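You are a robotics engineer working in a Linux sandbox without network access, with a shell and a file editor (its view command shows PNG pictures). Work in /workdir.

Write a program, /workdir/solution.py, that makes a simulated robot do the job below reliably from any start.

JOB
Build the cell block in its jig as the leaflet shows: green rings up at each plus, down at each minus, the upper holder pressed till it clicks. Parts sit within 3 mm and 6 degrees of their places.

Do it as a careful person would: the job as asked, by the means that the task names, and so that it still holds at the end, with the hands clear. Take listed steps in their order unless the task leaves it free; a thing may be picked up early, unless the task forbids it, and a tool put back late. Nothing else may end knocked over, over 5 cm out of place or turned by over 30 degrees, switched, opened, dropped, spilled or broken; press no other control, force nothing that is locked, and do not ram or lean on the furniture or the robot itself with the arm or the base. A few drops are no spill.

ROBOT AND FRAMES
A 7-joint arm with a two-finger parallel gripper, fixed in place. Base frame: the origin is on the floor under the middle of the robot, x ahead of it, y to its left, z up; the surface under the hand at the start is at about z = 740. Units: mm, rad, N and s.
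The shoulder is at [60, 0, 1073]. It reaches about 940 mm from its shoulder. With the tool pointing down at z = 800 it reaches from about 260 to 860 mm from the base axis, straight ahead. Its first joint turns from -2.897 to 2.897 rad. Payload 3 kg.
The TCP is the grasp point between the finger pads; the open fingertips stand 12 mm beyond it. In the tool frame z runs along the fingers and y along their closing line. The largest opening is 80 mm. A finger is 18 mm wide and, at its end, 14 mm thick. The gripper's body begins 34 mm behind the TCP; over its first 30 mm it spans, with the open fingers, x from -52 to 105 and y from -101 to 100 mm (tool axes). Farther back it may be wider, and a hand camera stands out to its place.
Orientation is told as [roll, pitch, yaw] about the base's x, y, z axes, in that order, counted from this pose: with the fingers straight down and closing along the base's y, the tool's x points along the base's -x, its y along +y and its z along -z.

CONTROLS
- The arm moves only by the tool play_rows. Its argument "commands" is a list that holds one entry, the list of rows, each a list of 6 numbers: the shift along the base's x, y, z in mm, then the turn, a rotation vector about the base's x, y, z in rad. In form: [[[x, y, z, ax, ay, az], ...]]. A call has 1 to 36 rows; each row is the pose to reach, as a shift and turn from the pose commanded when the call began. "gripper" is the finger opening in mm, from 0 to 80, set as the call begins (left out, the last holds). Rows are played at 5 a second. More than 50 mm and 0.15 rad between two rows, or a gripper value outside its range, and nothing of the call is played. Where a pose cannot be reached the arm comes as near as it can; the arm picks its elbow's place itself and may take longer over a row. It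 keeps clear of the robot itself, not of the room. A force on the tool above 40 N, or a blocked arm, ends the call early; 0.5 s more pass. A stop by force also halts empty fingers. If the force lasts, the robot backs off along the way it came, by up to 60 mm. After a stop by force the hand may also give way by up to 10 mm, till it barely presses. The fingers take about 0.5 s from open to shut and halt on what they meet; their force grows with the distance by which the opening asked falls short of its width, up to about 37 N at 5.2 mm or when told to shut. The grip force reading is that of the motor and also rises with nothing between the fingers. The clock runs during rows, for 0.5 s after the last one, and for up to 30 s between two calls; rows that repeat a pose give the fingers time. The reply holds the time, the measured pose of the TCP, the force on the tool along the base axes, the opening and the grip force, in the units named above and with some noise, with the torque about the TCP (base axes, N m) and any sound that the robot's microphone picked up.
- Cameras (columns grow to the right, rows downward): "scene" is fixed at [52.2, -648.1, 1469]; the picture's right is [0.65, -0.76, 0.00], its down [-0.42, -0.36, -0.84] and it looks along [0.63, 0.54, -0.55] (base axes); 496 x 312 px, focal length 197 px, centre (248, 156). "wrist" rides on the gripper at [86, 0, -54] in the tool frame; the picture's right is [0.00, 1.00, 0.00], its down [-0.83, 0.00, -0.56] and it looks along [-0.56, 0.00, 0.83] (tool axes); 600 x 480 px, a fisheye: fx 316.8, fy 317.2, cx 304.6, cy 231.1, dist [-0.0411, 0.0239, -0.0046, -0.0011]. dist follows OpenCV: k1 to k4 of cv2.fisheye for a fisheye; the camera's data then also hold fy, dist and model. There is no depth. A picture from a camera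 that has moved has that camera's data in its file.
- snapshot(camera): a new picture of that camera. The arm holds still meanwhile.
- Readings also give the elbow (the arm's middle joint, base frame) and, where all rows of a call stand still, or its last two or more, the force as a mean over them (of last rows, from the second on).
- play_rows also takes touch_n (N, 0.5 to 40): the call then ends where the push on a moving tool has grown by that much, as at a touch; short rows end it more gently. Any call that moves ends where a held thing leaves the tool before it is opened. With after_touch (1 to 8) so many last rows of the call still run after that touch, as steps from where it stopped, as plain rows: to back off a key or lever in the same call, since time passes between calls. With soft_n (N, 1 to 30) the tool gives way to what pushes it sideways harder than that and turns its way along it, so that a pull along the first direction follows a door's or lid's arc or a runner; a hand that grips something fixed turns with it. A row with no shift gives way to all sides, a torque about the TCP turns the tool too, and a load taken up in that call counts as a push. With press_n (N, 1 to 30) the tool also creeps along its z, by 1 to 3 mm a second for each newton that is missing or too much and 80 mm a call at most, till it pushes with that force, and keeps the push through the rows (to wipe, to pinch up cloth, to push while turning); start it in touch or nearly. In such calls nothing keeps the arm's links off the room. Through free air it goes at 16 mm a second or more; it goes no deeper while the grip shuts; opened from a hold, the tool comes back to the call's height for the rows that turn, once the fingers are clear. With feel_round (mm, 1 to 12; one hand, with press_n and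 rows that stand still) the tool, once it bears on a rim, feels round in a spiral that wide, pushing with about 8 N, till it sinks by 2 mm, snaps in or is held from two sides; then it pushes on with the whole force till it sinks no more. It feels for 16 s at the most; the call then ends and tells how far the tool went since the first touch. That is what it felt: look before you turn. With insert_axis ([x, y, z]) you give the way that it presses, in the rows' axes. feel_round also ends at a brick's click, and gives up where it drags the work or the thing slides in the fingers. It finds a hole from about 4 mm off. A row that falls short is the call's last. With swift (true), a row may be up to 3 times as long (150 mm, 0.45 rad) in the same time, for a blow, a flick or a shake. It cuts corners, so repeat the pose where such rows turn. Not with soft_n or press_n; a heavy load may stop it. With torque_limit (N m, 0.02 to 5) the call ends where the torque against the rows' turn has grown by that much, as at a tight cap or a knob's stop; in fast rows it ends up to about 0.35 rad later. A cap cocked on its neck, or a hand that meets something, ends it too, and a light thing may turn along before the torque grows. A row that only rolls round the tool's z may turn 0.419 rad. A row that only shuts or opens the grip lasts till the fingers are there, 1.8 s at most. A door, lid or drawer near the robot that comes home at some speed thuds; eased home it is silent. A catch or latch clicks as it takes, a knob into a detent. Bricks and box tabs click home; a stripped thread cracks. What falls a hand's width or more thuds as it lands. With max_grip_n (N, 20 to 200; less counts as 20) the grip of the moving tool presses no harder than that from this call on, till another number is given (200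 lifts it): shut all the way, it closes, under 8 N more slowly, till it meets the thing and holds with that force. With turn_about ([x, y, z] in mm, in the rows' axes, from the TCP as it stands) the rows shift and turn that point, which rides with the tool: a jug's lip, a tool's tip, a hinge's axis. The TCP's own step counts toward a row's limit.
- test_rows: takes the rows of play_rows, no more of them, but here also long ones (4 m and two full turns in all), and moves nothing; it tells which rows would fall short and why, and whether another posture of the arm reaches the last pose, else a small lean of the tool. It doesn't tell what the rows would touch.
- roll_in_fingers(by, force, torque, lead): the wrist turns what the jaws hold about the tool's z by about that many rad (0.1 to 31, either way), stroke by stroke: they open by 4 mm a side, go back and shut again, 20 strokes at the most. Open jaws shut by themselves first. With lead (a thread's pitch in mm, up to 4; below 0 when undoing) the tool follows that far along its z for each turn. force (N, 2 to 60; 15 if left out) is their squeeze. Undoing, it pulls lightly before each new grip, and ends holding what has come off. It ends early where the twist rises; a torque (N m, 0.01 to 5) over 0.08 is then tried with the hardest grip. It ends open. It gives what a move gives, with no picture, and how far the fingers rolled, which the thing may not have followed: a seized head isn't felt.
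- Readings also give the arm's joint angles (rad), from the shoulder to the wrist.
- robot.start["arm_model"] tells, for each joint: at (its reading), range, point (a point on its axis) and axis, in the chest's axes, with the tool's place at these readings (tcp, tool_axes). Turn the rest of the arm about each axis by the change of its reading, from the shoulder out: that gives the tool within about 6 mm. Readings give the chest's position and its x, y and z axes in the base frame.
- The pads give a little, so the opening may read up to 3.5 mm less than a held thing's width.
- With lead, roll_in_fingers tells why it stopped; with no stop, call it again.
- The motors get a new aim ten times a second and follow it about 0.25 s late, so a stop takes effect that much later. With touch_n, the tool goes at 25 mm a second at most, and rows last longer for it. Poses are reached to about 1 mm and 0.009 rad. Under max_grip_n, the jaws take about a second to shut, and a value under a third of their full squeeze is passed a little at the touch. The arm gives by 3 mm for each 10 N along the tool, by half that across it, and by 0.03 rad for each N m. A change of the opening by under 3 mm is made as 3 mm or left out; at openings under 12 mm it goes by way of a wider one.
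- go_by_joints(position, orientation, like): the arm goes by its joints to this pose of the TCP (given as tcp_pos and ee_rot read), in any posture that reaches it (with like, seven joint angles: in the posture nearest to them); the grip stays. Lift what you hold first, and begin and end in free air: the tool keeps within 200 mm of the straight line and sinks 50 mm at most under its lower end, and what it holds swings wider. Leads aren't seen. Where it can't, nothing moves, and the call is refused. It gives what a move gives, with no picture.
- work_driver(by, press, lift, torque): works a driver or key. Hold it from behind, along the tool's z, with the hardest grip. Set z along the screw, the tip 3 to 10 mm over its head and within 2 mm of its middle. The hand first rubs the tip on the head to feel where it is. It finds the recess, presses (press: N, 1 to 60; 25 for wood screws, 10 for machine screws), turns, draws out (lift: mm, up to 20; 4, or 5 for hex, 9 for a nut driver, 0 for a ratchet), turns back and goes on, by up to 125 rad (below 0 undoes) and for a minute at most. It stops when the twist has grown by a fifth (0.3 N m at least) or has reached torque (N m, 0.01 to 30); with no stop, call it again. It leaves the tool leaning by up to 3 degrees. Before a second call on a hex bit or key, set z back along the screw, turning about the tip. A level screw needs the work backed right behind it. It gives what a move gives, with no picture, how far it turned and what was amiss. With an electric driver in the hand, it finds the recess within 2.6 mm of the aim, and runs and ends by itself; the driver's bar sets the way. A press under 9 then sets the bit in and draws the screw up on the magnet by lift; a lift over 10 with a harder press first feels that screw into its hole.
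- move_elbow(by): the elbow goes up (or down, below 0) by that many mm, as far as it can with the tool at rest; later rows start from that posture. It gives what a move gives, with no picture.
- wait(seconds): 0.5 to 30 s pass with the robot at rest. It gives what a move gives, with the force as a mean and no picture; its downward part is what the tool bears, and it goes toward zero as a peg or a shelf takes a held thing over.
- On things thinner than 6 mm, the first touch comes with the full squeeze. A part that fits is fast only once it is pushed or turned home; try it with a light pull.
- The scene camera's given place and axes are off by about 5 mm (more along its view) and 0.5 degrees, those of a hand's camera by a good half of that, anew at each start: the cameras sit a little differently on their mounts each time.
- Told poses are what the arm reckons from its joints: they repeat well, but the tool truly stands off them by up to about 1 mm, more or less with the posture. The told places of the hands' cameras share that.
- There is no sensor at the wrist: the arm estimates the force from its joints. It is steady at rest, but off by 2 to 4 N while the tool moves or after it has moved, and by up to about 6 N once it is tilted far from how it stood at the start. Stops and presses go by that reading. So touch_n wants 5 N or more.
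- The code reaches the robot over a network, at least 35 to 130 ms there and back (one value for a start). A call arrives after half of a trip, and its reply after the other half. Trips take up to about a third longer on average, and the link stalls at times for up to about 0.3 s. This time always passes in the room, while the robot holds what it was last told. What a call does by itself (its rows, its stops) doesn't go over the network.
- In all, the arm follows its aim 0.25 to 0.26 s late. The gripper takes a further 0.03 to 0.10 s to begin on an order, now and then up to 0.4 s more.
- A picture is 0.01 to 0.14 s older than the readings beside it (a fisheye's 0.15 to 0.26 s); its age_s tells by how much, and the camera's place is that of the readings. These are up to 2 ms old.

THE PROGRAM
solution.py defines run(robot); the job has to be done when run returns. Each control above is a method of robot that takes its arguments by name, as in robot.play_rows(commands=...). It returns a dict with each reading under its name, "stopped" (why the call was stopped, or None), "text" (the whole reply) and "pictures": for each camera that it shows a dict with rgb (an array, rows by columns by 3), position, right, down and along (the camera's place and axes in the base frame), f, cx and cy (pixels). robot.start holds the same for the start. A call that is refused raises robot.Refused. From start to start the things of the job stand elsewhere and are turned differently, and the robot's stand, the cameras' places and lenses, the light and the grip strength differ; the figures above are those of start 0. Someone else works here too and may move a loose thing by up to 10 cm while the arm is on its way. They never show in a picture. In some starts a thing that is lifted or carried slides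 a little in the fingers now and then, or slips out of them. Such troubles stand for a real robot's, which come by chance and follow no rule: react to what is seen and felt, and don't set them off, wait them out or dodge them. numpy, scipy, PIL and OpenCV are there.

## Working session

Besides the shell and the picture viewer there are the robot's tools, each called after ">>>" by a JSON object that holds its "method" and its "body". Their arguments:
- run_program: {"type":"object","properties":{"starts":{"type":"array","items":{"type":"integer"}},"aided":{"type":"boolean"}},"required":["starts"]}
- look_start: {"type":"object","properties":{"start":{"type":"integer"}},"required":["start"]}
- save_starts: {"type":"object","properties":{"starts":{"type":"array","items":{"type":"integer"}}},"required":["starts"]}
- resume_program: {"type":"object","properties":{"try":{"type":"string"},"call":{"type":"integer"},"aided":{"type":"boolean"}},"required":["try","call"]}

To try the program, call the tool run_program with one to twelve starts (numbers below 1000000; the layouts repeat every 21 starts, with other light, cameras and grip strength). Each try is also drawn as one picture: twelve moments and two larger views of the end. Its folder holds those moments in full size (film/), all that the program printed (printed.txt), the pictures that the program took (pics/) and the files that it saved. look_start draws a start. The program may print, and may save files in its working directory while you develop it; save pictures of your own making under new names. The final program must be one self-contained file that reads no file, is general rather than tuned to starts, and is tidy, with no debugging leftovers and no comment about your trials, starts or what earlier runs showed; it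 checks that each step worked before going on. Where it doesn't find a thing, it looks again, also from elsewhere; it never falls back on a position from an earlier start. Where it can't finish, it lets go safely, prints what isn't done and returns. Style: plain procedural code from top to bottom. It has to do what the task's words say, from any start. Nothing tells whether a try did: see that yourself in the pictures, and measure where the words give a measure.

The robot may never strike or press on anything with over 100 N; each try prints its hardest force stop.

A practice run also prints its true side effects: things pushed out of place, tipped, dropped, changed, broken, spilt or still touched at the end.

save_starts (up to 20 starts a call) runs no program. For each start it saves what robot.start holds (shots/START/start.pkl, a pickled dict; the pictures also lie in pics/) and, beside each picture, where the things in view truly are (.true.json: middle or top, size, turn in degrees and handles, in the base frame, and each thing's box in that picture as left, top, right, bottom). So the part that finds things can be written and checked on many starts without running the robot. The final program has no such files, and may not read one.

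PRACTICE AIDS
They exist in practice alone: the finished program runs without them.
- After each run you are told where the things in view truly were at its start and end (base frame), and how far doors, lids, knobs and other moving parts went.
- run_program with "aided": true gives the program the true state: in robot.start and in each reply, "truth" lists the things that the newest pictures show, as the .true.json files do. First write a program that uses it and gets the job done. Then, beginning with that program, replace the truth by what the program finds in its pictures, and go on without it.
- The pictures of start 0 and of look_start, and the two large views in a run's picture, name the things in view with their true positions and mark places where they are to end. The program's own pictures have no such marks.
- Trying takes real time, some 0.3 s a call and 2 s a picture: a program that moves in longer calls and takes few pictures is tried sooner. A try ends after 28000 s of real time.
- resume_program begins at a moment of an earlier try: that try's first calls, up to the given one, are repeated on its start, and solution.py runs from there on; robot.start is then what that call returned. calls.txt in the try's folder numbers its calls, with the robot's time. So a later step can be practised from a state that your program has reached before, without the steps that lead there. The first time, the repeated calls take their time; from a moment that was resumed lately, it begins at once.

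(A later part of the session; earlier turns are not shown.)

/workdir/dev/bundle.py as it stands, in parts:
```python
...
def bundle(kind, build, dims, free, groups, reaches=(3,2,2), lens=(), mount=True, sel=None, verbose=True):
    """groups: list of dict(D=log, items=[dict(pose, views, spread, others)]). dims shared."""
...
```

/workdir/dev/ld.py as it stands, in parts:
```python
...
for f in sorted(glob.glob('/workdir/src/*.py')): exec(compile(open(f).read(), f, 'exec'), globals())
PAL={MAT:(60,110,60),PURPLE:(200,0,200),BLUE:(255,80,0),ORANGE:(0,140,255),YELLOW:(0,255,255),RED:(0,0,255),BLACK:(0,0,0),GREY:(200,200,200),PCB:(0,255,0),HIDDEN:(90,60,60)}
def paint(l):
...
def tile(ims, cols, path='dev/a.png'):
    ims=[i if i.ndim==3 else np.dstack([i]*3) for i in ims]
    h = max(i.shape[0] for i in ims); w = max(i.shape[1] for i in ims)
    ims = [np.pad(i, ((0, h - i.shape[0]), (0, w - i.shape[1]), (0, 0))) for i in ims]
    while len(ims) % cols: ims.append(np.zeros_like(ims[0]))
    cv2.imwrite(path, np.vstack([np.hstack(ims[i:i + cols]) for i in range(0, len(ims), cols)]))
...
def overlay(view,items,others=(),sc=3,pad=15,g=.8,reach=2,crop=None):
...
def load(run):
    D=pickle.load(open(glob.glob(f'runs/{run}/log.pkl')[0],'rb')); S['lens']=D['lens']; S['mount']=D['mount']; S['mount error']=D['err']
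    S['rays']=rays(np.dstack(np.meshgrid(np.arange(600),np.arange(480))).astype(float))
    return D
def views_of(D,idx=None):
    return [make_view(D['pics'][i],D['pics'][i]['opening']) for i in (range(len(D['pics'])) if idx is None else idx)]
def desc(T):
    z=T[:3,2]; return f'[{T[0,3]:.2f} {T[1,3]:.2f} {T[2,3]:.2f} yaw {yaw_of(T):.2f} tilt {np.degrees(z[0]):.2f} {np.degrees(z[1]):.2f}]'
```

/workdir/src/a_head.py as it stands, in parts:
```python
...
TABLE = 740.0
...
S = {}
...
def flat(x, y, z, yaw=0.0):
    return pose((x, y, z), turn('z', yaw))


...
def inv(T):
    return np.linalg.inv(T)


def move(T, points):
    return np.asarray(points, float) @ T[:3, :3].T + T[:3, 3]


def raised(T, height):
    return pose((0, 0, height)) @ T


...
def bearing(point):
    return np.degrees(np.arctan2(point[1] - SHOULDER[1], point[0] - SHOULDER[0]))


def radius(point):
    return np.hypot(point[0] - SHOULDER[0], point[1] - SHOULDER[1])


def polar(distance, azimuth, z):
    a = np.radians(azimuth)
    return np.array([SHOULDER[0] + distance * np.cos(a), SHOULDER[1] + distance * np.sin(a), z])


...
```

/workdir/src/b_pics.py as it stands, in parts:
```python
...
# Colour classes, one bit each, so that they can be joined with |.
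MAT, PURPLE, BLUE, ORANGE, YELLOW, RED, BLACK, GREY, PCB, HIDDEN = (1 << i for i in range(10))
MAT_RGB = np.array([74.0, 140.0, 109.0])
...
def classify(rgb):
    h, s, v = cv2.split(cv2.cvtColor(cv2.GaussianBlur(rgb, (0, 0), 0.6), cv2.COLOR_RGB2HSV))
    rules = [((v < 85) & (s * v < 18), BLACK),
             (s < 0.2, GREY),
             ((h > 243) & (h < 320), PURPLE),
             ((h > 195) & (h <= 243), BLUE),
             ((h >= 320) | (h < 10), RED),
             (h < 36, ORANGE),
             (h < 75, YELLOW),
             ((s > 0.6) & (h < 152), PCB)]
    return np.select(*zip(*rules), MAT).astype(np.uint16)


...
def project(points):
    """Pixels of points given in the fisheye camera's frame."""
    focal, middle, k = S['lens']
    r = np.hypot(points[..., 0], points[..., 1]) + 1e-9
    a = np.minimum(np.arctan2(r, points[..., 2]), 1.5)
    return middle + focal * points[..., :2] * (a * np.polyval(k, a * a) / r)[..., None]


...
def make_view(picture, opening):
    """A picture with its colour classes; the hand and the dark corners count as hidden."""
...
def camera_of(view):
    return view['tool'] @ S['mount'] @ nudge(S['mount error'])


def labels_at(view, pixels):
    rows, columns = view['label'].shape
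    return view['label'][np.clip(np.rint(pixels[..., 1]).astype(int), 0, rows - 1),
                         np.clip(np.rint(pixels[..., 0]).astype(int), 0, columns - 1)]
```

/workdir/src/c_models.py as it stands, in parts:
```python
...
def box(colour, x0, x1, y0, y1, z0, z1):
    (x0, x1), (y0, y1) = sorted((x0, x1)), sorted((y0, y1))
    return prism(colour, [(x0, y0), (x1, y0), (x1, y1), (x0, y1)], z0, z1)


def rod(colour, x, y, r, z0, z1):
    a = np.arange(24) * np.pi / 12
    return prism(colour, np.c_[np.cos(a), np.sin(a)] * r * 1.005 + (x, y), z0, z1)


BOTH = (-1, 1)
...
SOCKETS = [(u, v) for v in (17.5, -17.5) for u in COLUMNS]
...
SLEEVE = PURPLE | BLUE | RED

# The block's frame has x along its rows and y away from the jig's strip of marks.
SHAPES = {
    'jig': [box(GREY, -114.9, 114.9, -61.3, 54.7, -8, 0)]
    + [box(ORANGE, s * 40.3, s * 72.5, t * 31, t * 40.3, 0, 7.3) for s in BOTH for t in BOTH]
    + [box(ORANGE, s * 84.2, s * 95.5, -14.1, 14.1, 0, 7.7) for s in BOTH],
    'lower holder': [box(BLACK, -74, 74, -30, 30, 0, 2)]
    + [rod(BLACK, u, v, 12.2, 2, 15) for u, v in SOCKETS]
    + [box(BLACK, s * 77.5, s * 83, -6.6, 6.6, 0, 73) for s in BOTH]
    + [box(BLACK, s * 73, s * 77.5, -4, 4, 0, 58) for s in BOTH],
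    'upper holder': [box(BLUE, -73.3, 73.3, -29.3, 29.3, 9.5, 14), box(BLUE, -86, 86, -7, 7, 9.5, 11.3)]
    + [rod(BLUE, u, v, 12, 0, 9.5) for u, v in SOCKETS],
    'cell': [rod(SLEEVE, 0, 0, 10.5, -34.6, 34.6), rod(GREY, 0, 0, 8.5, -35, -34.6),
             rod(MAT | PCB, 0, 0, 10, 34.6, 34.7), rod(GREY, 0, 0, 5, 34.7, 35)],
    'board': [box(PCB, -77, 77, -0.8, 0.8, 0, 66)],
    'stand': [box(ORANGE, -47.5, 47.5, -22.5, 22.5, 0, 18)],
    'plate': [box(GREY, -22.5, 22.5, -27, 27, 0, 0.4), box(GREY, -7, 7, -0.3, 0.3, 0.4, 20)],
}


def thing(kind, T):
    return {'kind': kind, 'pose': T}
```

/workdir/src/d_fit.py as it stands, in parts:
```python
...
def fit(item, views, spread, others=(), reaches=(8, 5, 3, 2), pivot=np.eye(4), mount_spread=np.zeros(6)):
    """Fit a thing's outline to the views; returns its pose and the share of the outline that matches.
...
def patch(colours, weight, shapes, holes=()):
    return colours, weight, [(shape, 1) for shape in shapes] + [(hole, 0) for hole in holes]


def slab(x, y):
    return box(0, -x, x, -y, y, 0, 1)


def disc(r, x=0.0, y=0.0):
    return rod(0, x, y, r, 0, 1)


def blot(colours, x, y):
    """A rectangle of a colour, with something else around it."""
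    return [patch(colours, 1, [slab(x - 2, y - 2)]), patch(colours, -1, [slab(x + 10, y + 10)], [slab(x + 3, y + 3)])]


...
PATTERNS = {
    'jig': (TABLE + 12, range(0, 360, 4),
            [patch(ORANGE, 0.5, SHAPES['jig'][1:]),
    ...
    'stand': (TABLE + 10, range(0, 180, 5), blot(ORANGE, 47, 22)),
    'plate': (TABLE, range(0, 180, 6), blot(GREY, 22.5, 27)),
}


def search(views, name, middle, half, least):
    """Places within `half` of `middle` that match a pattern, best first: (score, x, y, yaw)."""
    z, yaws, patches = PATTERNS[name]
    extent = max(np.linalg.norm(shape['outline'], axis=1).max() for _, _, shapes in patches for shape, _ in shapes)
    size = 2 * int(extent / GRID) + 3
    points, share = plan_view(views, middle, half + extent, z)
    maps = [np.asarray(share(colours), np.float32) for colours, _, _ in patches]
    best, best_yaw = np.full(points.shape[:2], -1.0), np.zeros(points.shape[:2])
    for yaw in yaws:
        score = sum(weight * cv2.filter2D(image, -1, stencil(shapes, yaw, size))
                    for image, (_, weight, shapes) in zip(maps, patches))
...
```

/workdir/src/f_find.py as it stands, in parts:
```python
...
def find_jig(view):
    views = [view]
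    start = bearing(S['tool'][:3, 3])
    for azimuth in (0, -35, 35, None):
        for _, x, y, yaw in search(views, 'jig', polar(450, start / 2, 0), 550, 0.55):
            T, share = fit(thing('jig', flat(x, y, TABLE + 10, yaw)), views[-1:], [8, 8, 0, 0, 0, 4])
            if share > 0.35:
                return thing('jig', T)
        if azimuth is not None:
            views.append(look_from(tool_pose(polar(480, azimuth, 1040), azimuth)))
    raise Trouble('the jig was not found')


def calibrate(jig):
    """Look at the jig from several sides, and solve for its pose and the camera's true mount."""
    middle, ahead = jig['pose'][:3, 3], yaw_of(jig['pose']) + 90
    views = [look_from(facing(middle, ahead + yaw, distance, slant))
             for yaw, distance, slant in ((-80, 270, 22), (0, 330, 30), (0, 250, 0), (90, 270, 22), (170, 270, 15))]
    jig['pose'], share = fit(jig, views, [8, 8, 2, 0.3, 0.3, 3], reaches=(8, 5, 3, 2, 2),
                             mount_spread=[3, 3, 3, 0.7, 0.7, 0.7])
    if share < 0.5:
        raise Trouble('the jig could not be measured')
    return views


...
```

View /workdir/dev/a.png

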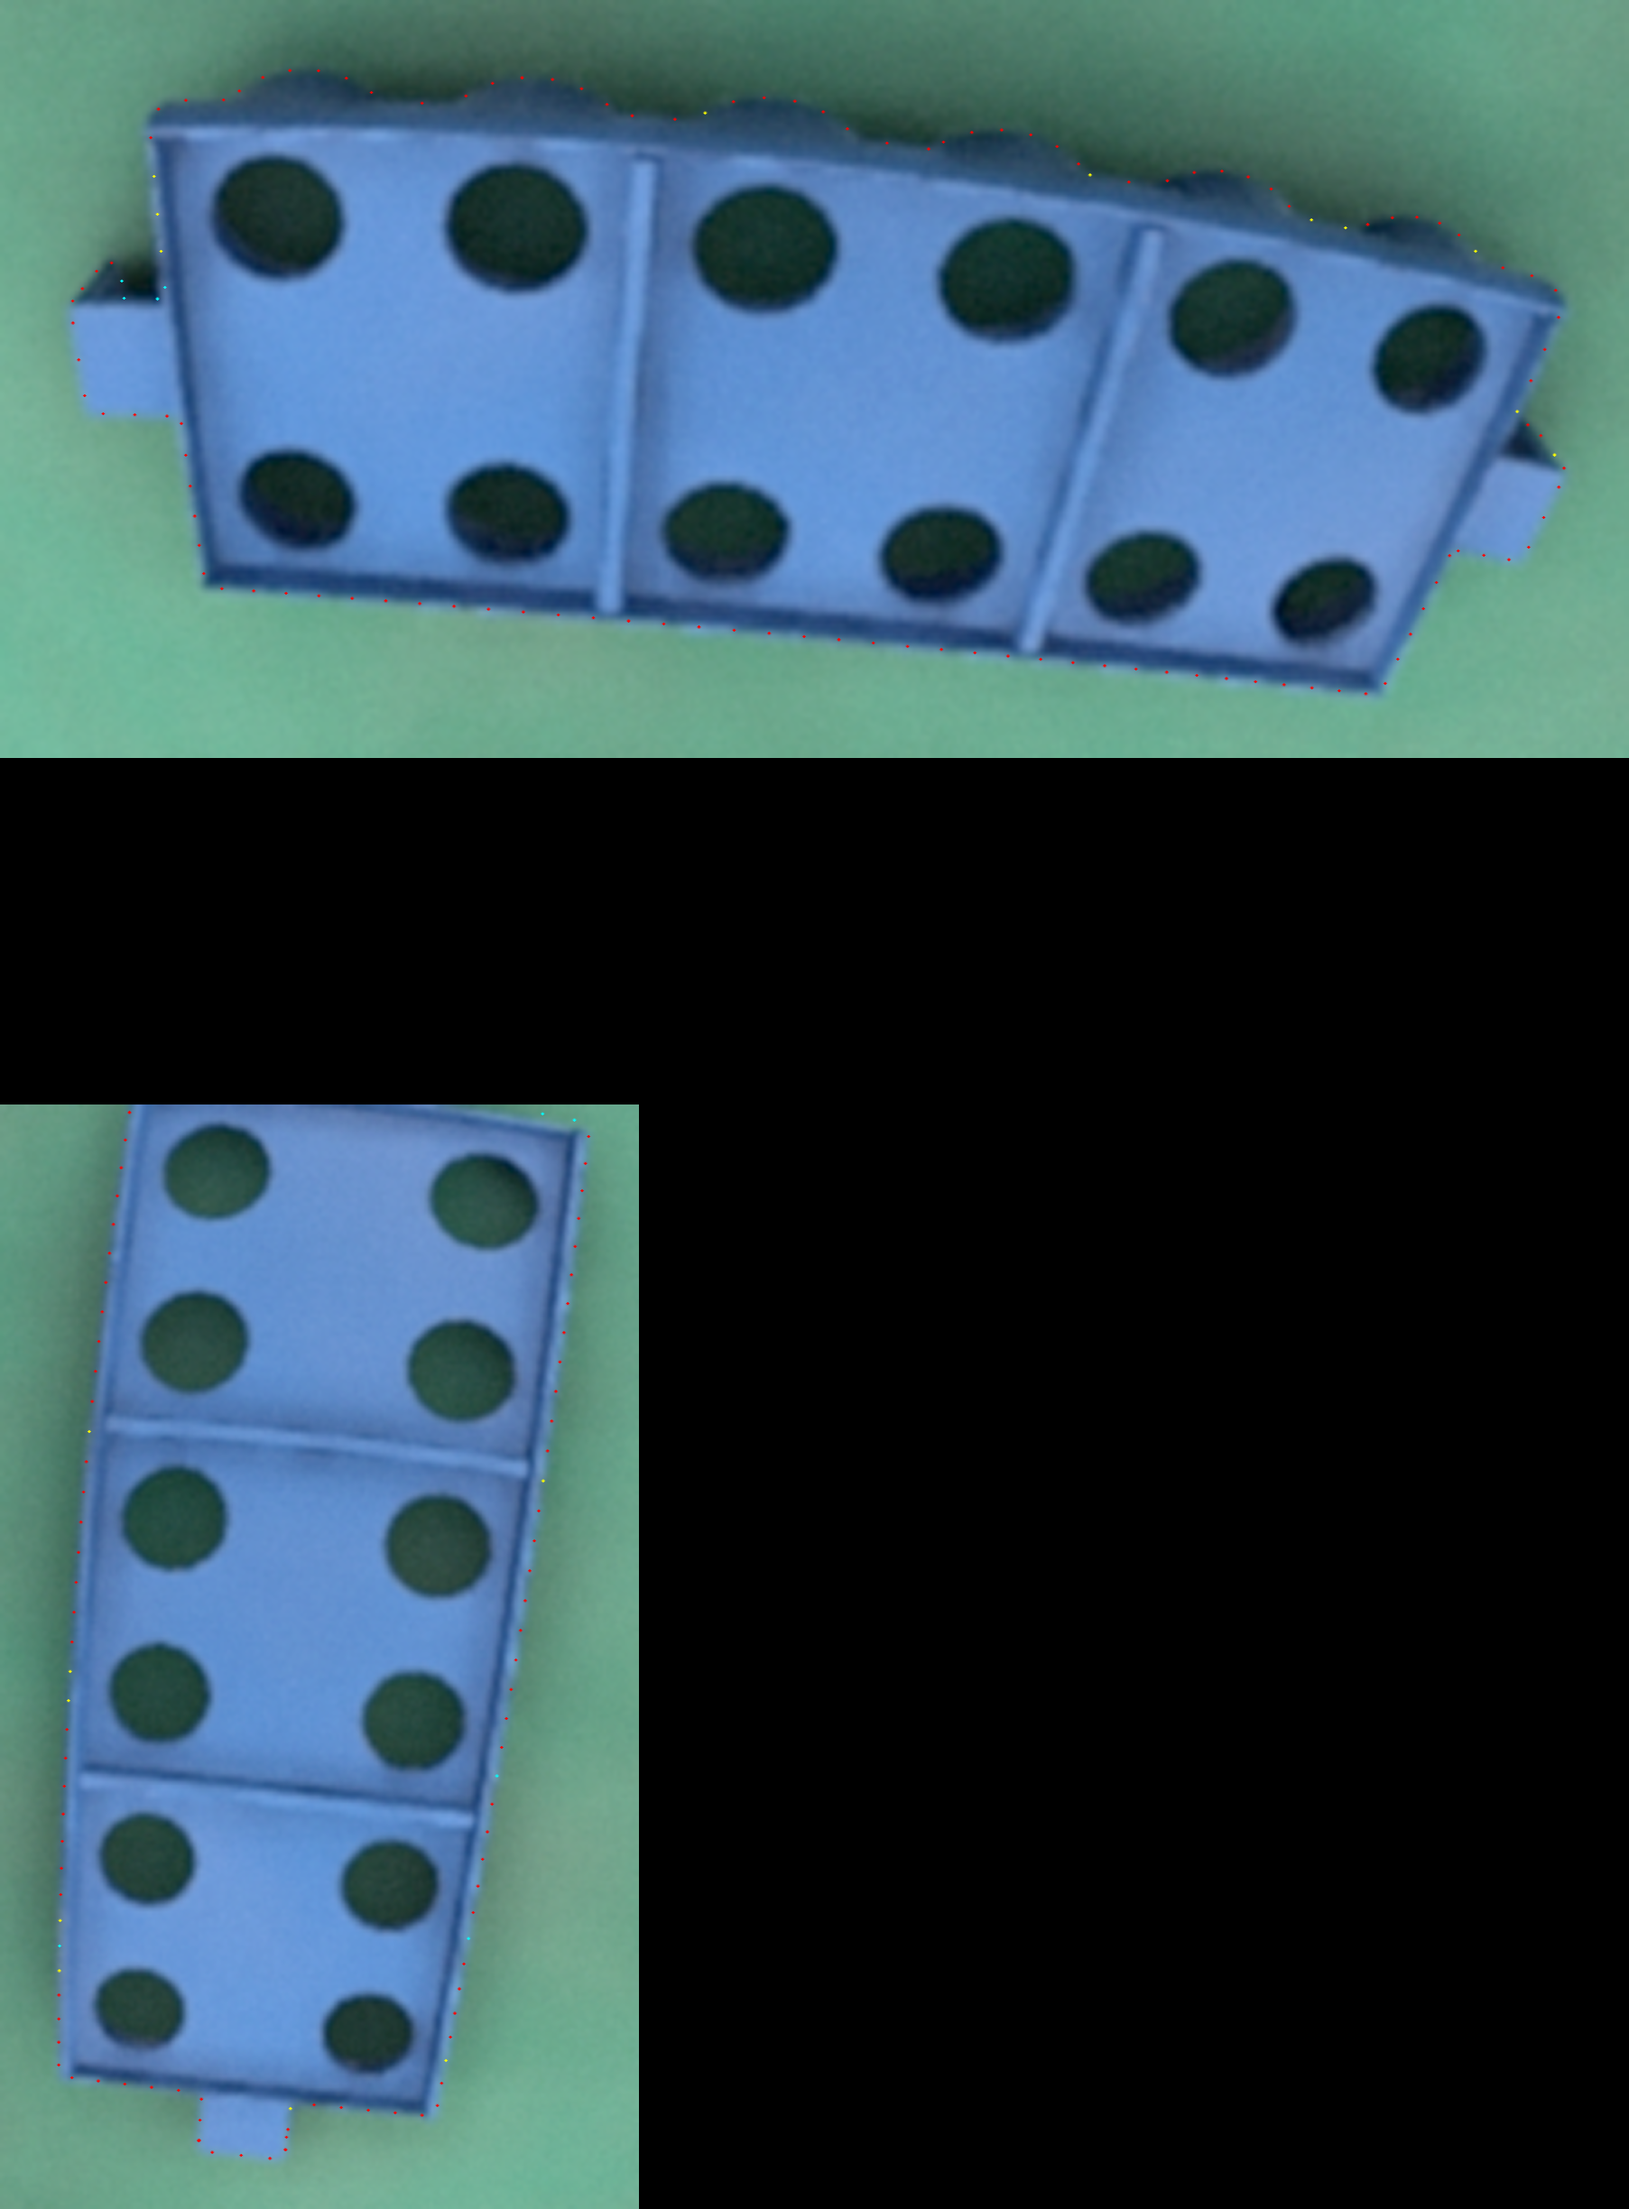

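```bash
cd /workdir; cat > dev/t10.py <<'E'
exec(open('/workdir/dev/ld.py').read())
C=pickle.load(open('dev/cal.pkl','rb')); ims=[]
for s in (0,2,6,13,15,16):
    D=load(f'009_start{s}'); V=views_of(D); S['mount error']=C[s][0]; H=[];M=[];n=0
    for t in D['truth']:
        if 'cell' not in t['name'] or t['tilt']==90: continue
        c=np.array(t['centre'])+[0,0,35]
        v=min(V[6:],key=lambda v:np.linalg.norm(camera_of(v)[:2,3]-c[:2])+1e3*(labels_at(v,project(move(inv(camera_of(v)),c)))==HIDDEN))
        px=project(move(inv(camera_of(v)),c)); x,y=np.rint(px).astype(int)
        if n<12 and s in (0,13,15) and min(x,y)>22:
            ims.append(cv2.resize(np.clip(v['rgb'][y-22:y+22,x-22:x+22,::-1],0,255).astype(np.uint8),None,fx=3.4,fy=3.4,interpolation=cv2.INTER_CUBIC)); n+=1
        if t['tilt']==0:
            a=np.arange(12)*np.pi/6; P=c+7.5*np.c_[np.cos(a),np.sin(a),0*a]; q=np.rint(project(move(inv(camera_of(v)),P))).astype(int)
            H.append(np.median(cv2.cvtColor(v['rgb'][None,q[:,1].clip(0,479),q[:,0].clip(0,599)],cv2.COLOR_RGB2HSV)[0],0))
    m=np.vstack([cv2.cvtColor(cv2.GaussianBlur(v['rgb'],(0,0),.6),cv2.COLOR_RGB2HSV)[v['label']==MAT][::20] for v in V[6:]])
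    print(s,np.array(H).T.round(2).tolist().__repr__()[:0],np.array(H).T,np.percentile(m,[1,10,50,90,99],axis=0).T)
tile(ims,12)
E
python dev/t10.py
```

```text
0  [[137.85 137.96 137.47 138.54 139.14 139.15  44.68]
 [  0.56   0.52   0.53   0.56   0.54   0.54   0.81]
 [175.29 185.12 189.24 182.   191.33 188.32 170.2 ]] [[138.36 148.35 151.64 153.78 156.77]
 [  0.31   0.42   0.47   0.52   0.55]
 [ 78.7  121.2  138.66 148.86 158.52]]
2  [[138.67 137.11 137.7  139.03 138.83 140.15]
 [  0.51   0.52   0.49   0.56   0.56   0.53]
 [180.2  174.53 170.74 177.55 179.2  181.72]] [[138.05 148.73 151.83 153.89 156.12]
 [  0.32   0.42   0.47   0.52   0.55]
 [ 78.75 122.85 138.81 149.25 164.74]]
6  [[138.25 137.66 138.12 138.42 137.85 138.41]
 [  0.55   0.57   0.54   0.53   0.53   0.58]
 [178.94 175.49 173.03 183.38 180.53 177.36]] [[138.32 148.73 151.63 153.57 155.95]
 [  0.32   0.42   0.47   0.52   0.55]
 [ 80.17 123.63 138.73 149.18 159.37]]
13  [[137.62 138.02 137.53 138.6  138.5 ]
 [  0.55   0.58   0.56   0.56   0.54]
 [173.16 174.74 169.47 188.12 185.21]] [[135.54 148.69 151.83 153.93 156.91]
 [  0.32   0.42   0.47   0.52   0.55]
 [ 73.03 118.37 138.91 148.08 163.78]]
15  [[137.56 139.71 139.24 139.87 139.14 140.12  46.32]
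 [  0.55   0.53   0.57   0.55   0.54   0.56   0.77]
 [169.31 180.48 198.41 184.96 181.39 179.59 167.17]] [[137.65 149.06 152.09 154.21 159.73]
 [  0.3    0.42   0.47   0.52   0.55]
 [ 73.83 119.97 138.76 149.68 166.44]]
16  [[137.79 138.56 137.16 139.64 139.17 139.43]
 [  0.53   0.54   0.54   0.57   0.52   0.58]
 [169.93 178.34 170.41 187.13 172.2  178.27]] [[138.71 148.81 151.75 153.82 159.25]
 [  0.3    0.42   0.47   0.52   0.54]
 [ 78.59 121.36 138.97 146.75 162.36]]
```

View /workdir/dev/a.png

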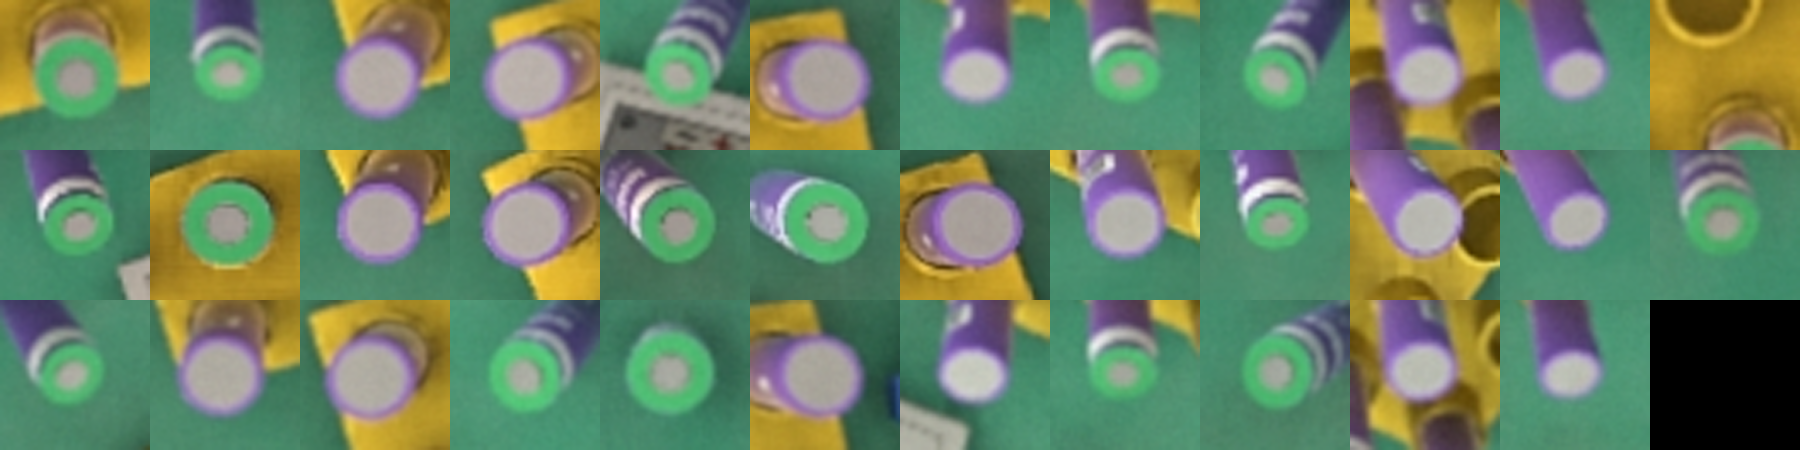

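```bash
cd /workdir; python - <<'E'
p='src/b_pics.py'; s=open(p).read()
s=s.replace("GREY, PCB, HIDDEN = (1 << i for i in range(10))","GREY, RING, PCB, HIDDEN = (1 << i for i in range(11))")
s=s.replace("             ((s > 0.6) & (h < 152), PCB)]","             ((s > 0.42) & (h < 145) & (v > 140), RING),\n             ((s > 0.6) & (h < 152), PCB)]")
open(p,'w').write(s)
p='dev/ld.py'; s=open(p).read()
s=s.replace("PCB:(0,255,0),","PCB:(0,255,0),RING:(200,255,150),")
open(p,'w').write(s)
E
cat > dev/t11.py <<'E'
exec(open('/workdir/dev/ld.py').read()); exec(open('/workdir/dev/bundle.py').read())
D=load('009_start0'); V=views_of(D); L=pickle.load(open('dev/v5.pkl','rb')); W=[make_view(p,80) for t,p in L if t=='board']; D['err']=S['mount error']=pickle.load(open('dev/err0.pkl','rb'))
print([t for t in D['truth'] if 'board' in t['name'] or 'cadd' in t['name'] or 'stand' in t['name']], set(t['name'] for t in D['truth']))
_,x,y,yaw=search(V[6:],'stand',np.array([700,600]),100,.3)[0]
st=thing('stand',flat(x,y,740,yaw)); st['pose'],sh=fit(st,W+V[-2:],[5,5,0,0,0,5]); print(desc(st['pose']),sh)
b=thing('board',flat(703,608,748,-15)); b['pose'],sh=fit(b,W+V[-2:],[5,5,1,1,0,3],[st]); print(desc(b['pose']),sh, desc(inv(b['pose'])@st['pose']))
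for v in W: print(move(inv(b['pose']),camera_of(v)[:3,3]))
ims=[]
for v in W[:4]: ims.append(overlay(v,[b,st],sc=2,g=.8))
tile(ims,2)
E
python dev/t11.py
```

```text
[{'name': 'green sensing board', 'centre': [703.0, 608.0, 781.0], 'size': [154.0, 7.0, 66.0], 'yaw': -15.0, 'tilt': 0, 'foot_top_z': [748.0, 814.0]}, {'name': 'yellow cell caddy', 'centre': [703.0, -148.0, 752.0], 'size': [132.0, 86.0, 24.0], 'yaw': -90.0, 'tilt': 0, 'foot_top_z': [740.0, 764.0]}] {'green sensing board', 'black lower holder', 'banded cell', 'tabbed nickel plate', 'blue upper holder', 'yellow cell caddy'}
[695.80 586.05 740.00 yaw 164.96 tilt 0.00 0.00] 0.34210526315789475
[703.67 609.27 746.48 yaw -14.99 tilt -0.32 -1.19] 0.6954397394136808 [-1.59 -24.60 -5.96 yaw 179.95 tilt 0.00 1.23]
[  -1.42 -134.23  189.15]
[  -2.06 -157.51  106.65]
[ -98.9  -137.34  128.21]
[-176.22    3.39  172.09]
[-159.42  -14.29  176.71]
```

View /workdir/dev/a.png

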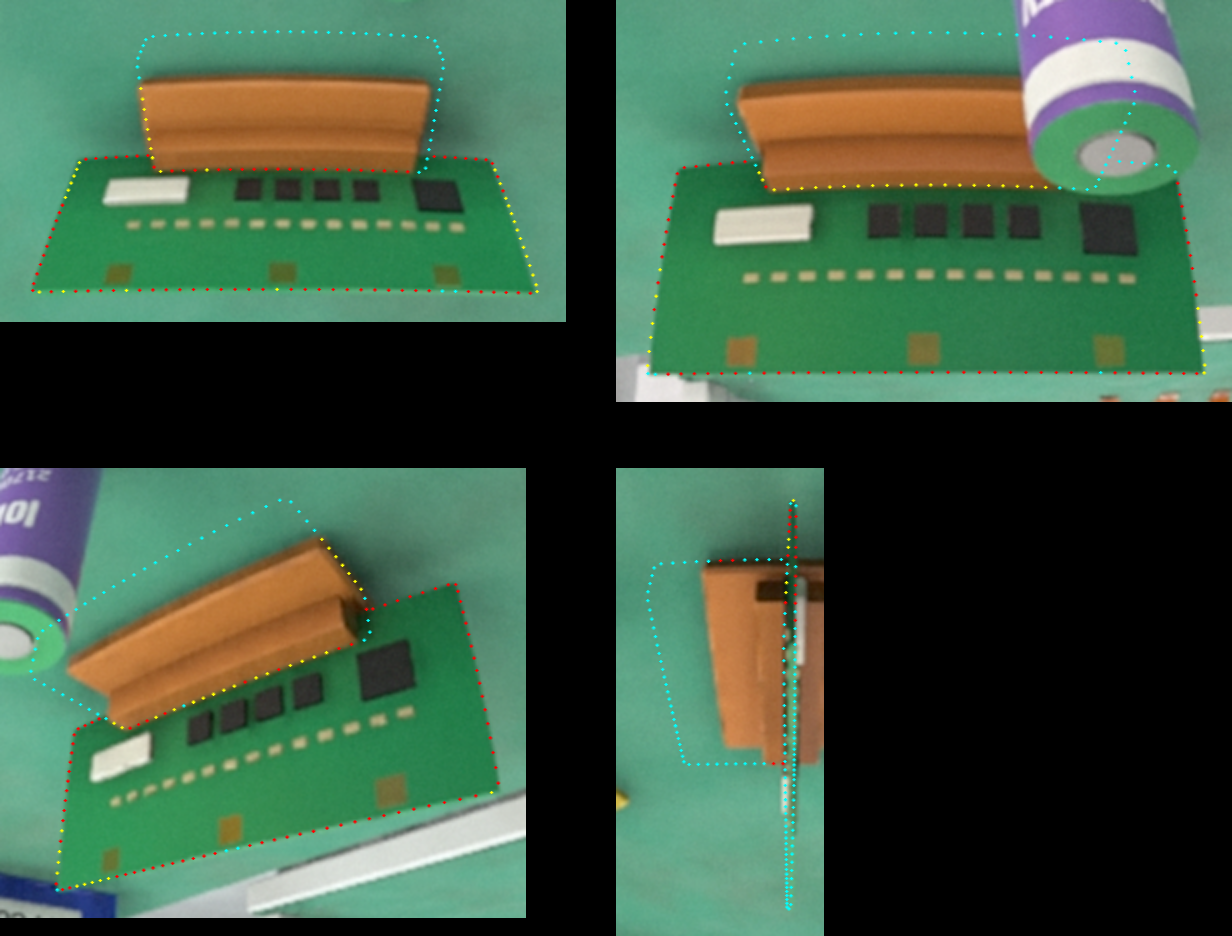

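```bash
cd /workdir; cat > dev/t12.py <<'E'
exec(open('/workdir/dev/ld.py').read()); exec(open('/workdir/dev/bundle.py').read())
D=load('009_start0'); V=views_of(D); L=pickle.load(open('dev/v5.pkl','rb')); W=[make_view(p,80) for t,p in L if t=='board']; D['err']=S['mount error']=pickle.load(open('dev/err0.pkl','rb'))
B=flat(703.67,609.27,747,-15)
def stand(q): return [box(ORANGE,-q['l'],q['l'],-q['w'],q['w'],0,q['h']),box(ORANGE,-q['rl'],q['rl'],-q['rw'],q['rw'],q['h'],q['rh'])]
G=[dict(D=D,items=[dict(pose=raised(B,-7.5),views=W+V[-2:],spread=[2,1,.3,.1,.1,1],others=[thing('board',B)])])]
d=dict(l=47,w=24,h=8.1,rl=47,rw=9,rh=18)
d,r,I,use=bundle('stand',stand,d,list(d),G,mount=False,reaches=(8,5,3,2)); st=thing('stand',G[0]['items'][0]['pose']); print(desc(st['pose']))
def board(q): return [box(PCB,-q['l'],q['l'],-.8,.8,0,q['h']),box(GREY,q['c0'],q['c1'],-q['ct'],-.8,q['cz0'],q['cz1']),box(BLACK,q['b0'],q['b1'],-q['bt'],-.8,q['bz0'],q['bz1'])]+[box(BLACK,q['s']+q['p']*i-q['sw'],q['s']+q['p']*i+q['sw'],-q['bt'],-.8,q['sz0'],q['sz1']) for i in range(4)]
d=dict(l=77,h=66,c0=34,c1=63,ct=5,cz0=17,cz1=25,b0=-62,b1=-45,bt=2.3,bz0=15,bz1=32,s=-29,p=14,sw=4.7,sz0=16,sz1=26)
G=[dict(D=D,items=[dict(pose=B,views=W[:3]+V[-1:],spread=[2,1,1,.5,.1,1],others=[st])])]
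d,r,I,use=bundle('board',board,d,list(d),G,mount=False,reaches=(8,5,3,2)); b=thing('board',G[0]['items'][0]['pose']); print(desc(b['pose']))
ims=[overlay(v,[b,st],sc=2,g=.8) for v in (W[1],W[4])]
N=[make_view(p,80) for t,p in L if t=='ni']
def plate(q): return [box(GREY,-q['l'],q['l'],-q['w'],q['w'],0,.4),box(GREY,-7,7,-.3,.3,.4,20)]
t=[t for t in D['truth'] if 'nickel' in t['name']]; t=min(t,key=lambda t:np.linalg.norm(N[0]['tool'][:2,3]-t['centre'][:2]))
G=[dict(D=D,items=[dict(pose=flat(*t['centre'][:2],740,t['yaw']),views=N,spread=[2,2,1,.1,.1,1])])]
d,r,I,use=bundle('plate',plate,dict(l=22.5,w=27),['l','w'],G,mount=False,reaches=(5,3,2)); print(desc(G[0]['items'][0]['pose']))
ims+=[overlay(v,[thing('plate',G[0]['items'][0]['pose'])],sc=3,g=.8) for v in (N[0],N[3])]
tile(ims,4)
E
python dev/t12.py
```

```text
n 345 mad 0.218 {'l': 49.53, 'w': 30.0, 'h': 5.87, 'rl': 45.42, 'rw': 11.71, 'rh': 18.57}
[703.54 608.86 740.10 yaw -15.07 tilt -0.01 0.04]
n 572 mad 0.228 {'l': 76.74, 'h': 65.68, 'c0': 33.07, 'c1': 59.88, 'ct': 4.12, 'cz0': 18.28, 'cz1': 28.15, 'b0': -59.79, 'b1': -44.09, 'bt': 2.54, 'bz0': 16.34, 'bz1': 32.06, 's': -27.38, 'p': 12.95, 'sw': 4.45, 'sz0': 18.03, 'sz1': 27.97}
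[703.53 609.01 746.72 yaw -15.16 tilt -0.30 -0.67]
n 240 mad 0.183 {'l': 22.6, 'w': 26.98}
[548.02 -165.61 739.44 yaw 130.02 tilt 0.02 -0.02]
```

View /workdir/dev/a.png

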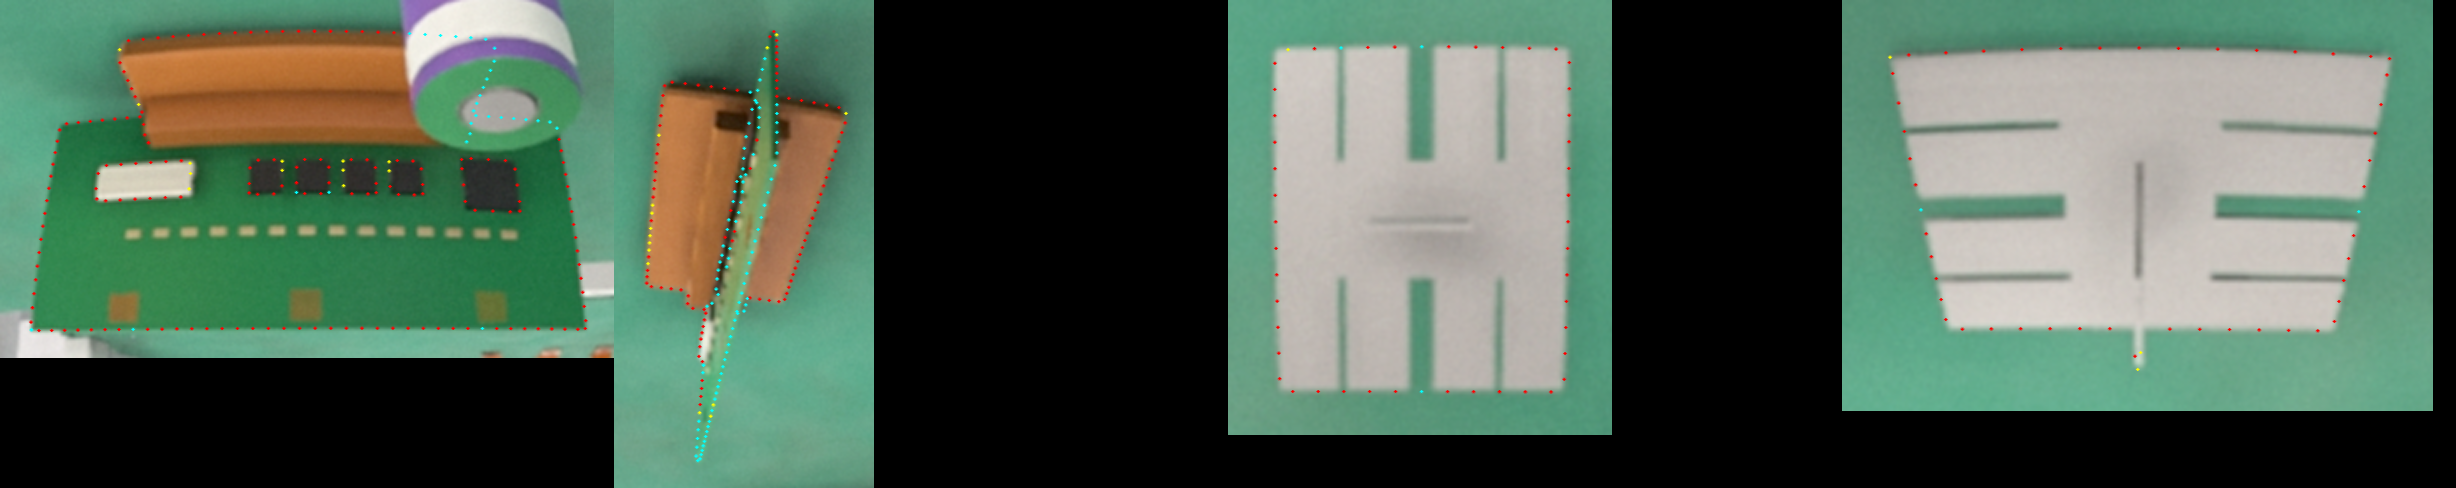

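```bash
cd /workdir; python - <<'E'
p='src/c_models.py'; s=open(p).read()
old=s[s.index("# The block's frame"):s.index("def thing(")]
new='''# The block's frame has x along its rows and y away from the jig's strip of marks.
# A cell's z points to its plus end; the board's chips face its -y.
SHAPES = {
    'jig': [box(GREY, -115, 115, -61.5, 54.9, -8, 0)]
    + [box(ORANGE, s * 40.4, s * 72.5, t * 31.1, t * 40.4, 0, 7.3) for s in BOTH for t in BOTH]
    + [box(ORANGE, s * 84.3, s * 95.4, -14, 14, 0, 8) for s in BOTH],
    'lower holder': [box(BLACK, -73.7, 73.7, -29.9, 29.9, 0, 1.8)]
    + [rod(BLACK, u, v, 11.8, 1.8, 15.3) for u, v in SOCKETS]
    + [box(BLACK, s * 78, s * 82.4, -6.9, 6.9, 0, 72.2) for s in BOTH]
    + [box(BLACK, s * 73.7, s * 78, -6.9, 6.9, 0, 60.2) for s in BOTH],
    'upper holder': [box(BLUE, -73.5, 73.5, -29.6, 29.6, 9.4, 11.7), box(BLUE, -86.2, 86.2, -7, 7, 9.4, 11.7)]
    + [box(BLUE, -73.5, 73.5, s * 28.7, s * 29.6, 11.7, 14.5) for s in BOTH]
    + [box(BLUE, s * 72.6, s * 73.5, -28.7, 28.7, 11.7, 14.5) for s in BOTH]
    + [box(BLUE, s * 84, s * 86.2, -7, 7, 1, 9.4) for s in BOTH]
    + [rod(BLUE, u, v, 12.1, 0, 9.4) for u, v in SOCKETS],
    'cell': [rod(SLEEVE, 0, 0, 10.5, -34.8, 25.5), rod(GREY, 0, 0, 10.5, 25.5, 31.5),
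             rod(SLEEVE, 0, 0, 10.5, 31.5, 34.8), rod(GREY, 0, 0, 8.5, -35, -34.8),
             rod(RING, 0, 0, 10.2, 34.8, 34.9), rod(GREY, 0, 0, 4.7, 34.9, 35)],
    'board': [box(PCB, -76.9, 76.9, -0.8, 0.8, 0, 65.8), box(GREY, 33, 60, -4.2, -0.8, 18.2, 28.1),
              box(BLACK, -60, -44, -2.5, -0.8, 16.2, 32)]
    + [box(BLACK, x - 4.5, x + 4.5, -2.5, -0.8, 18, 28) for x in (-27.4, -14.4, -1.5, 11.5)],
    'stand': [box(ORANGE, -49.7, 49.7, -30, 30, 0, 6), box(ORANGE, -45.3, 45.3, -11.7, 11.7, 6, 18.5)],
    'plate': [box(GREY, -22.5, 22.5, -27, 27, 0, 0.4), box(GREY, -7, 7, -0.3, 0.3, 0.4, 20)],
    'caddy': [box(YELLOW, -66, 66, -43, 43, 0, 6)]
    + [rod(YELLOW, x, y, 14, 6, 24) for x in (-46, 0, 46) for y in (-23, 23)],
    'leaflet': [box(GREY, -215, 215, 0, 40, 0, 300)],
}


'''
s=s.replace(old,new); open(p,'w').write(s)
p='src/d_fit.py'; s=open(p).read()
s=s.replace("(TABLE + 12, range(0, 360, 4)","(TABLE + 10, range(0, 360, 4)")
s=s.replace("""    'plate': (TABLE, range(0, 180, 6), blot(GREY, 22.5, 27)),
""","""    'plate': (TABLE, range(0, 180, 6), blot(GREY, 22.5, 27)),
    'caddy': (TABLE + 6, range(0, 180, 5), blot(YELLOW, 66, 43)),
    'leaflet': (TABLE, range(0, 360, 3),
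                [patch(GREY, 1, [box(0, -205, 205, 4, 40, 0, 1)]),
                 patch(GREY, -1, [box(0, -205, 205, -16, -4, 0, 1)]),
                 patch(GREY, -0.5, [box(0, s * 222, s * 250, 0, 20, 0, 1) for s in BOTH])]),
    'plus end': (TABLE + 73, [0], [patch(RING, 0.8, [disc(9.5)], [disc(5.5)]), patch(GREY, 0.3, [disc(3.5)]),
                                   patch(RING, -1, [disc(17)], [disc(13)])]),
    'minus end': (TABLE + 73, [0], [patch(GREY, 0.8, [disc(7)]), patch(PURPLE, 0.5, [disc(11)], [disc(8.5)]),
                                    patch(GREY, -1, [disc(14)], [disc(11)])]),
    'lying cell': (TABLE + 11, range(0, 180, 6),
                   [patch(SLEEVE, 0.6, [slab(32, 8)]), patch(GREY, 0.4, [slab(32, 8)]),
                    patch(SLEEVE | GREY, -0.5, [slab(44, 20)], [slab(38, 14)])]),
""")
open(p,'w').write(s)
p='src/f_find.py'; s=open(p).read()
s=s.replace("flat(x, y, TABLE + 10, yaw)","flat(x, y, TABLE + 8.2, yaw)").replace("[8, 8, 2, 0.3, 0.3, 3]","[8, 8, 0.2, 0.15, 0.15, 3]")
open(p,'w').write(s)
E
cat > dev/t13.py <<'E'
exec(open('/workdir/dev/ld.py').read())
C=pickle.load(open('dev/cal.pkl','rb'))
for s in (0,2,6,13,15,16):
    D=load(f'009_start{s}'); V=views_of(D); S['mount error'],J=C[s]; mid=polar(600,bearing(J[:3,3])-8,0)
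    for n,half in (('plus end',640),('minus end',640),('lying cell',640),('caddy',640),('leaflet',200)):
        t=time.time(); r=search(V[1:],n,mid if n!='leaflet' else polar(850,bearing(J[:3,3])-5,0),half,0.25); r=[q for q in r if radius(q[1:3])<960]
        print(s,n,[round(float(q[0]),2) for q in r[:10]],np.array(r[0][1:]).round() if r and 'end' not in n else '',round(time.time()-t,1))
E
python dev/t13.py
```

```text
0 plus end [0.75, 0.72, 0.71, 0.65, 0.63, 0.48, 0.31, 0.3, 0.3, 0.3]  0.6
0 minus end [0.96, 0.94, 0.92, 0.87, 0.85, 0.84, 0.55, 0.45, 0.42, 0.41]  0.6
0 lying cell [0.39, 0.36, 0.35, 0.33, 0.33, 0.31, 0.3, 0.28, 0.28, 0.27] [248. -76.  18.] 2.1
0 caddy [0.74, 0.71] [750. 424. 105.] 2.1
0 leaflet [0.9] [902. 169. 261.] 3.6
2 plus end [0.76, 0.73, 0.73, 0.72, 0.69, 0.66, 0.3, 0.3, 0.3, 0.3]  0.5
2 minus end [0.97, 0.96, 0.96, 0.88, 0.87, 0.82, 0.55, 0.41, 0.41, 0.4]  0.5
2 lying cell [0.36, 0.34, 0.33, 0.33, 0.32, 0.32, 0.28, 0.27, 0.26, 0.25] [821. 161. 138.] 2.0
2 caddy [0.65, 0.65] [719. 493.  65.] 2.0
2 leaflet [0.92] [912. 211. 264.] 3.7
6 plus end [0.79, 0.74, 0.72, 0.7, 0.69, 0.63, 0.3, 0.3, 0.3, 0.3]  0.5
6 minus end [0.95, 0.94, 0.94, 0.92, 0.9, 0.89, 0.56, 0.51, 0.43, 0.43]  0.5
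6 lying cell [0.36, 0.35, 0.34, 0.34, 0.32, 0.32, 0.27, 0.25, 0.25, 0.25] [819. -13.  18.] 2.0
6 caddy [0.72, 0.66] [735. 389.  95.] 2.0
6 leaflet [0.92] [962. 108. 264.] 3.7
13 plus end [0.74, 0.7, 0.68, 0.65, 0.64, 0.3, 0.3, 0.3, 0.3, 0.3]  0.5
13 minus end [0.97, 0.93, 0.92, 0.91, 0.89, 0.87, 0.53, 0.46, 0.44, 0.43]  0.5
13 lying cell [0.48, 0.36, 0.34, 0.34, 0.34, 0.32, 0.3, 0.28, 0.27, 0.27] [653. 473. 138.] 2.0
13 caddy [0.72, 0.67] [715. 377.  90.] 2.1
13 leaflet [0.9] [881.  37. 273.] 3.5
15 plus end [0.73, 0.73, 0.68, 0.67, 0.65, 0.65, 0.3, 0.3, 0.3, 0.3]  0.5
15 minus end [0.88, 0.87, 0.86, 0.86, 0.85, 0.78, 0.64, 0.55, 0.53, 0.44]  0.5
15 lying cell [0.35, 0.34, 0.34, 0.33, 0.32, 0.31, 0.29, 0.27, 0.26, 0.26] [ 138. -171.   84.] 1.9
15 caddy [0.74, 0.73] [ 850. -209.   45.] 1.9
15 leaflet [0.9] [ 767. -446.  228.] 3.6
16 plus end [0.77, 0.73, 0.72, 0.69, 0.66, 0.63, 0.3, 0.3, 0.3, 0.3]  0.5
16 minus end [0.97, 0.96, 0.94, 0.91, 0.91, 0.89, 0.53, 0.45, 0.42, 0.4]  0.5
16 lying cell [0.37, 0.37, 0.37, 0.35, 0.33, 0.32, 0.3, 0.28, 0.27, 0.27] [809. -21. 108.] 2.0
16 caddy [0.76, 0.75] [ 685. -217.   90.] 1.9
16 leaflet [0.93] [869. 160. 267.] 3.5
```

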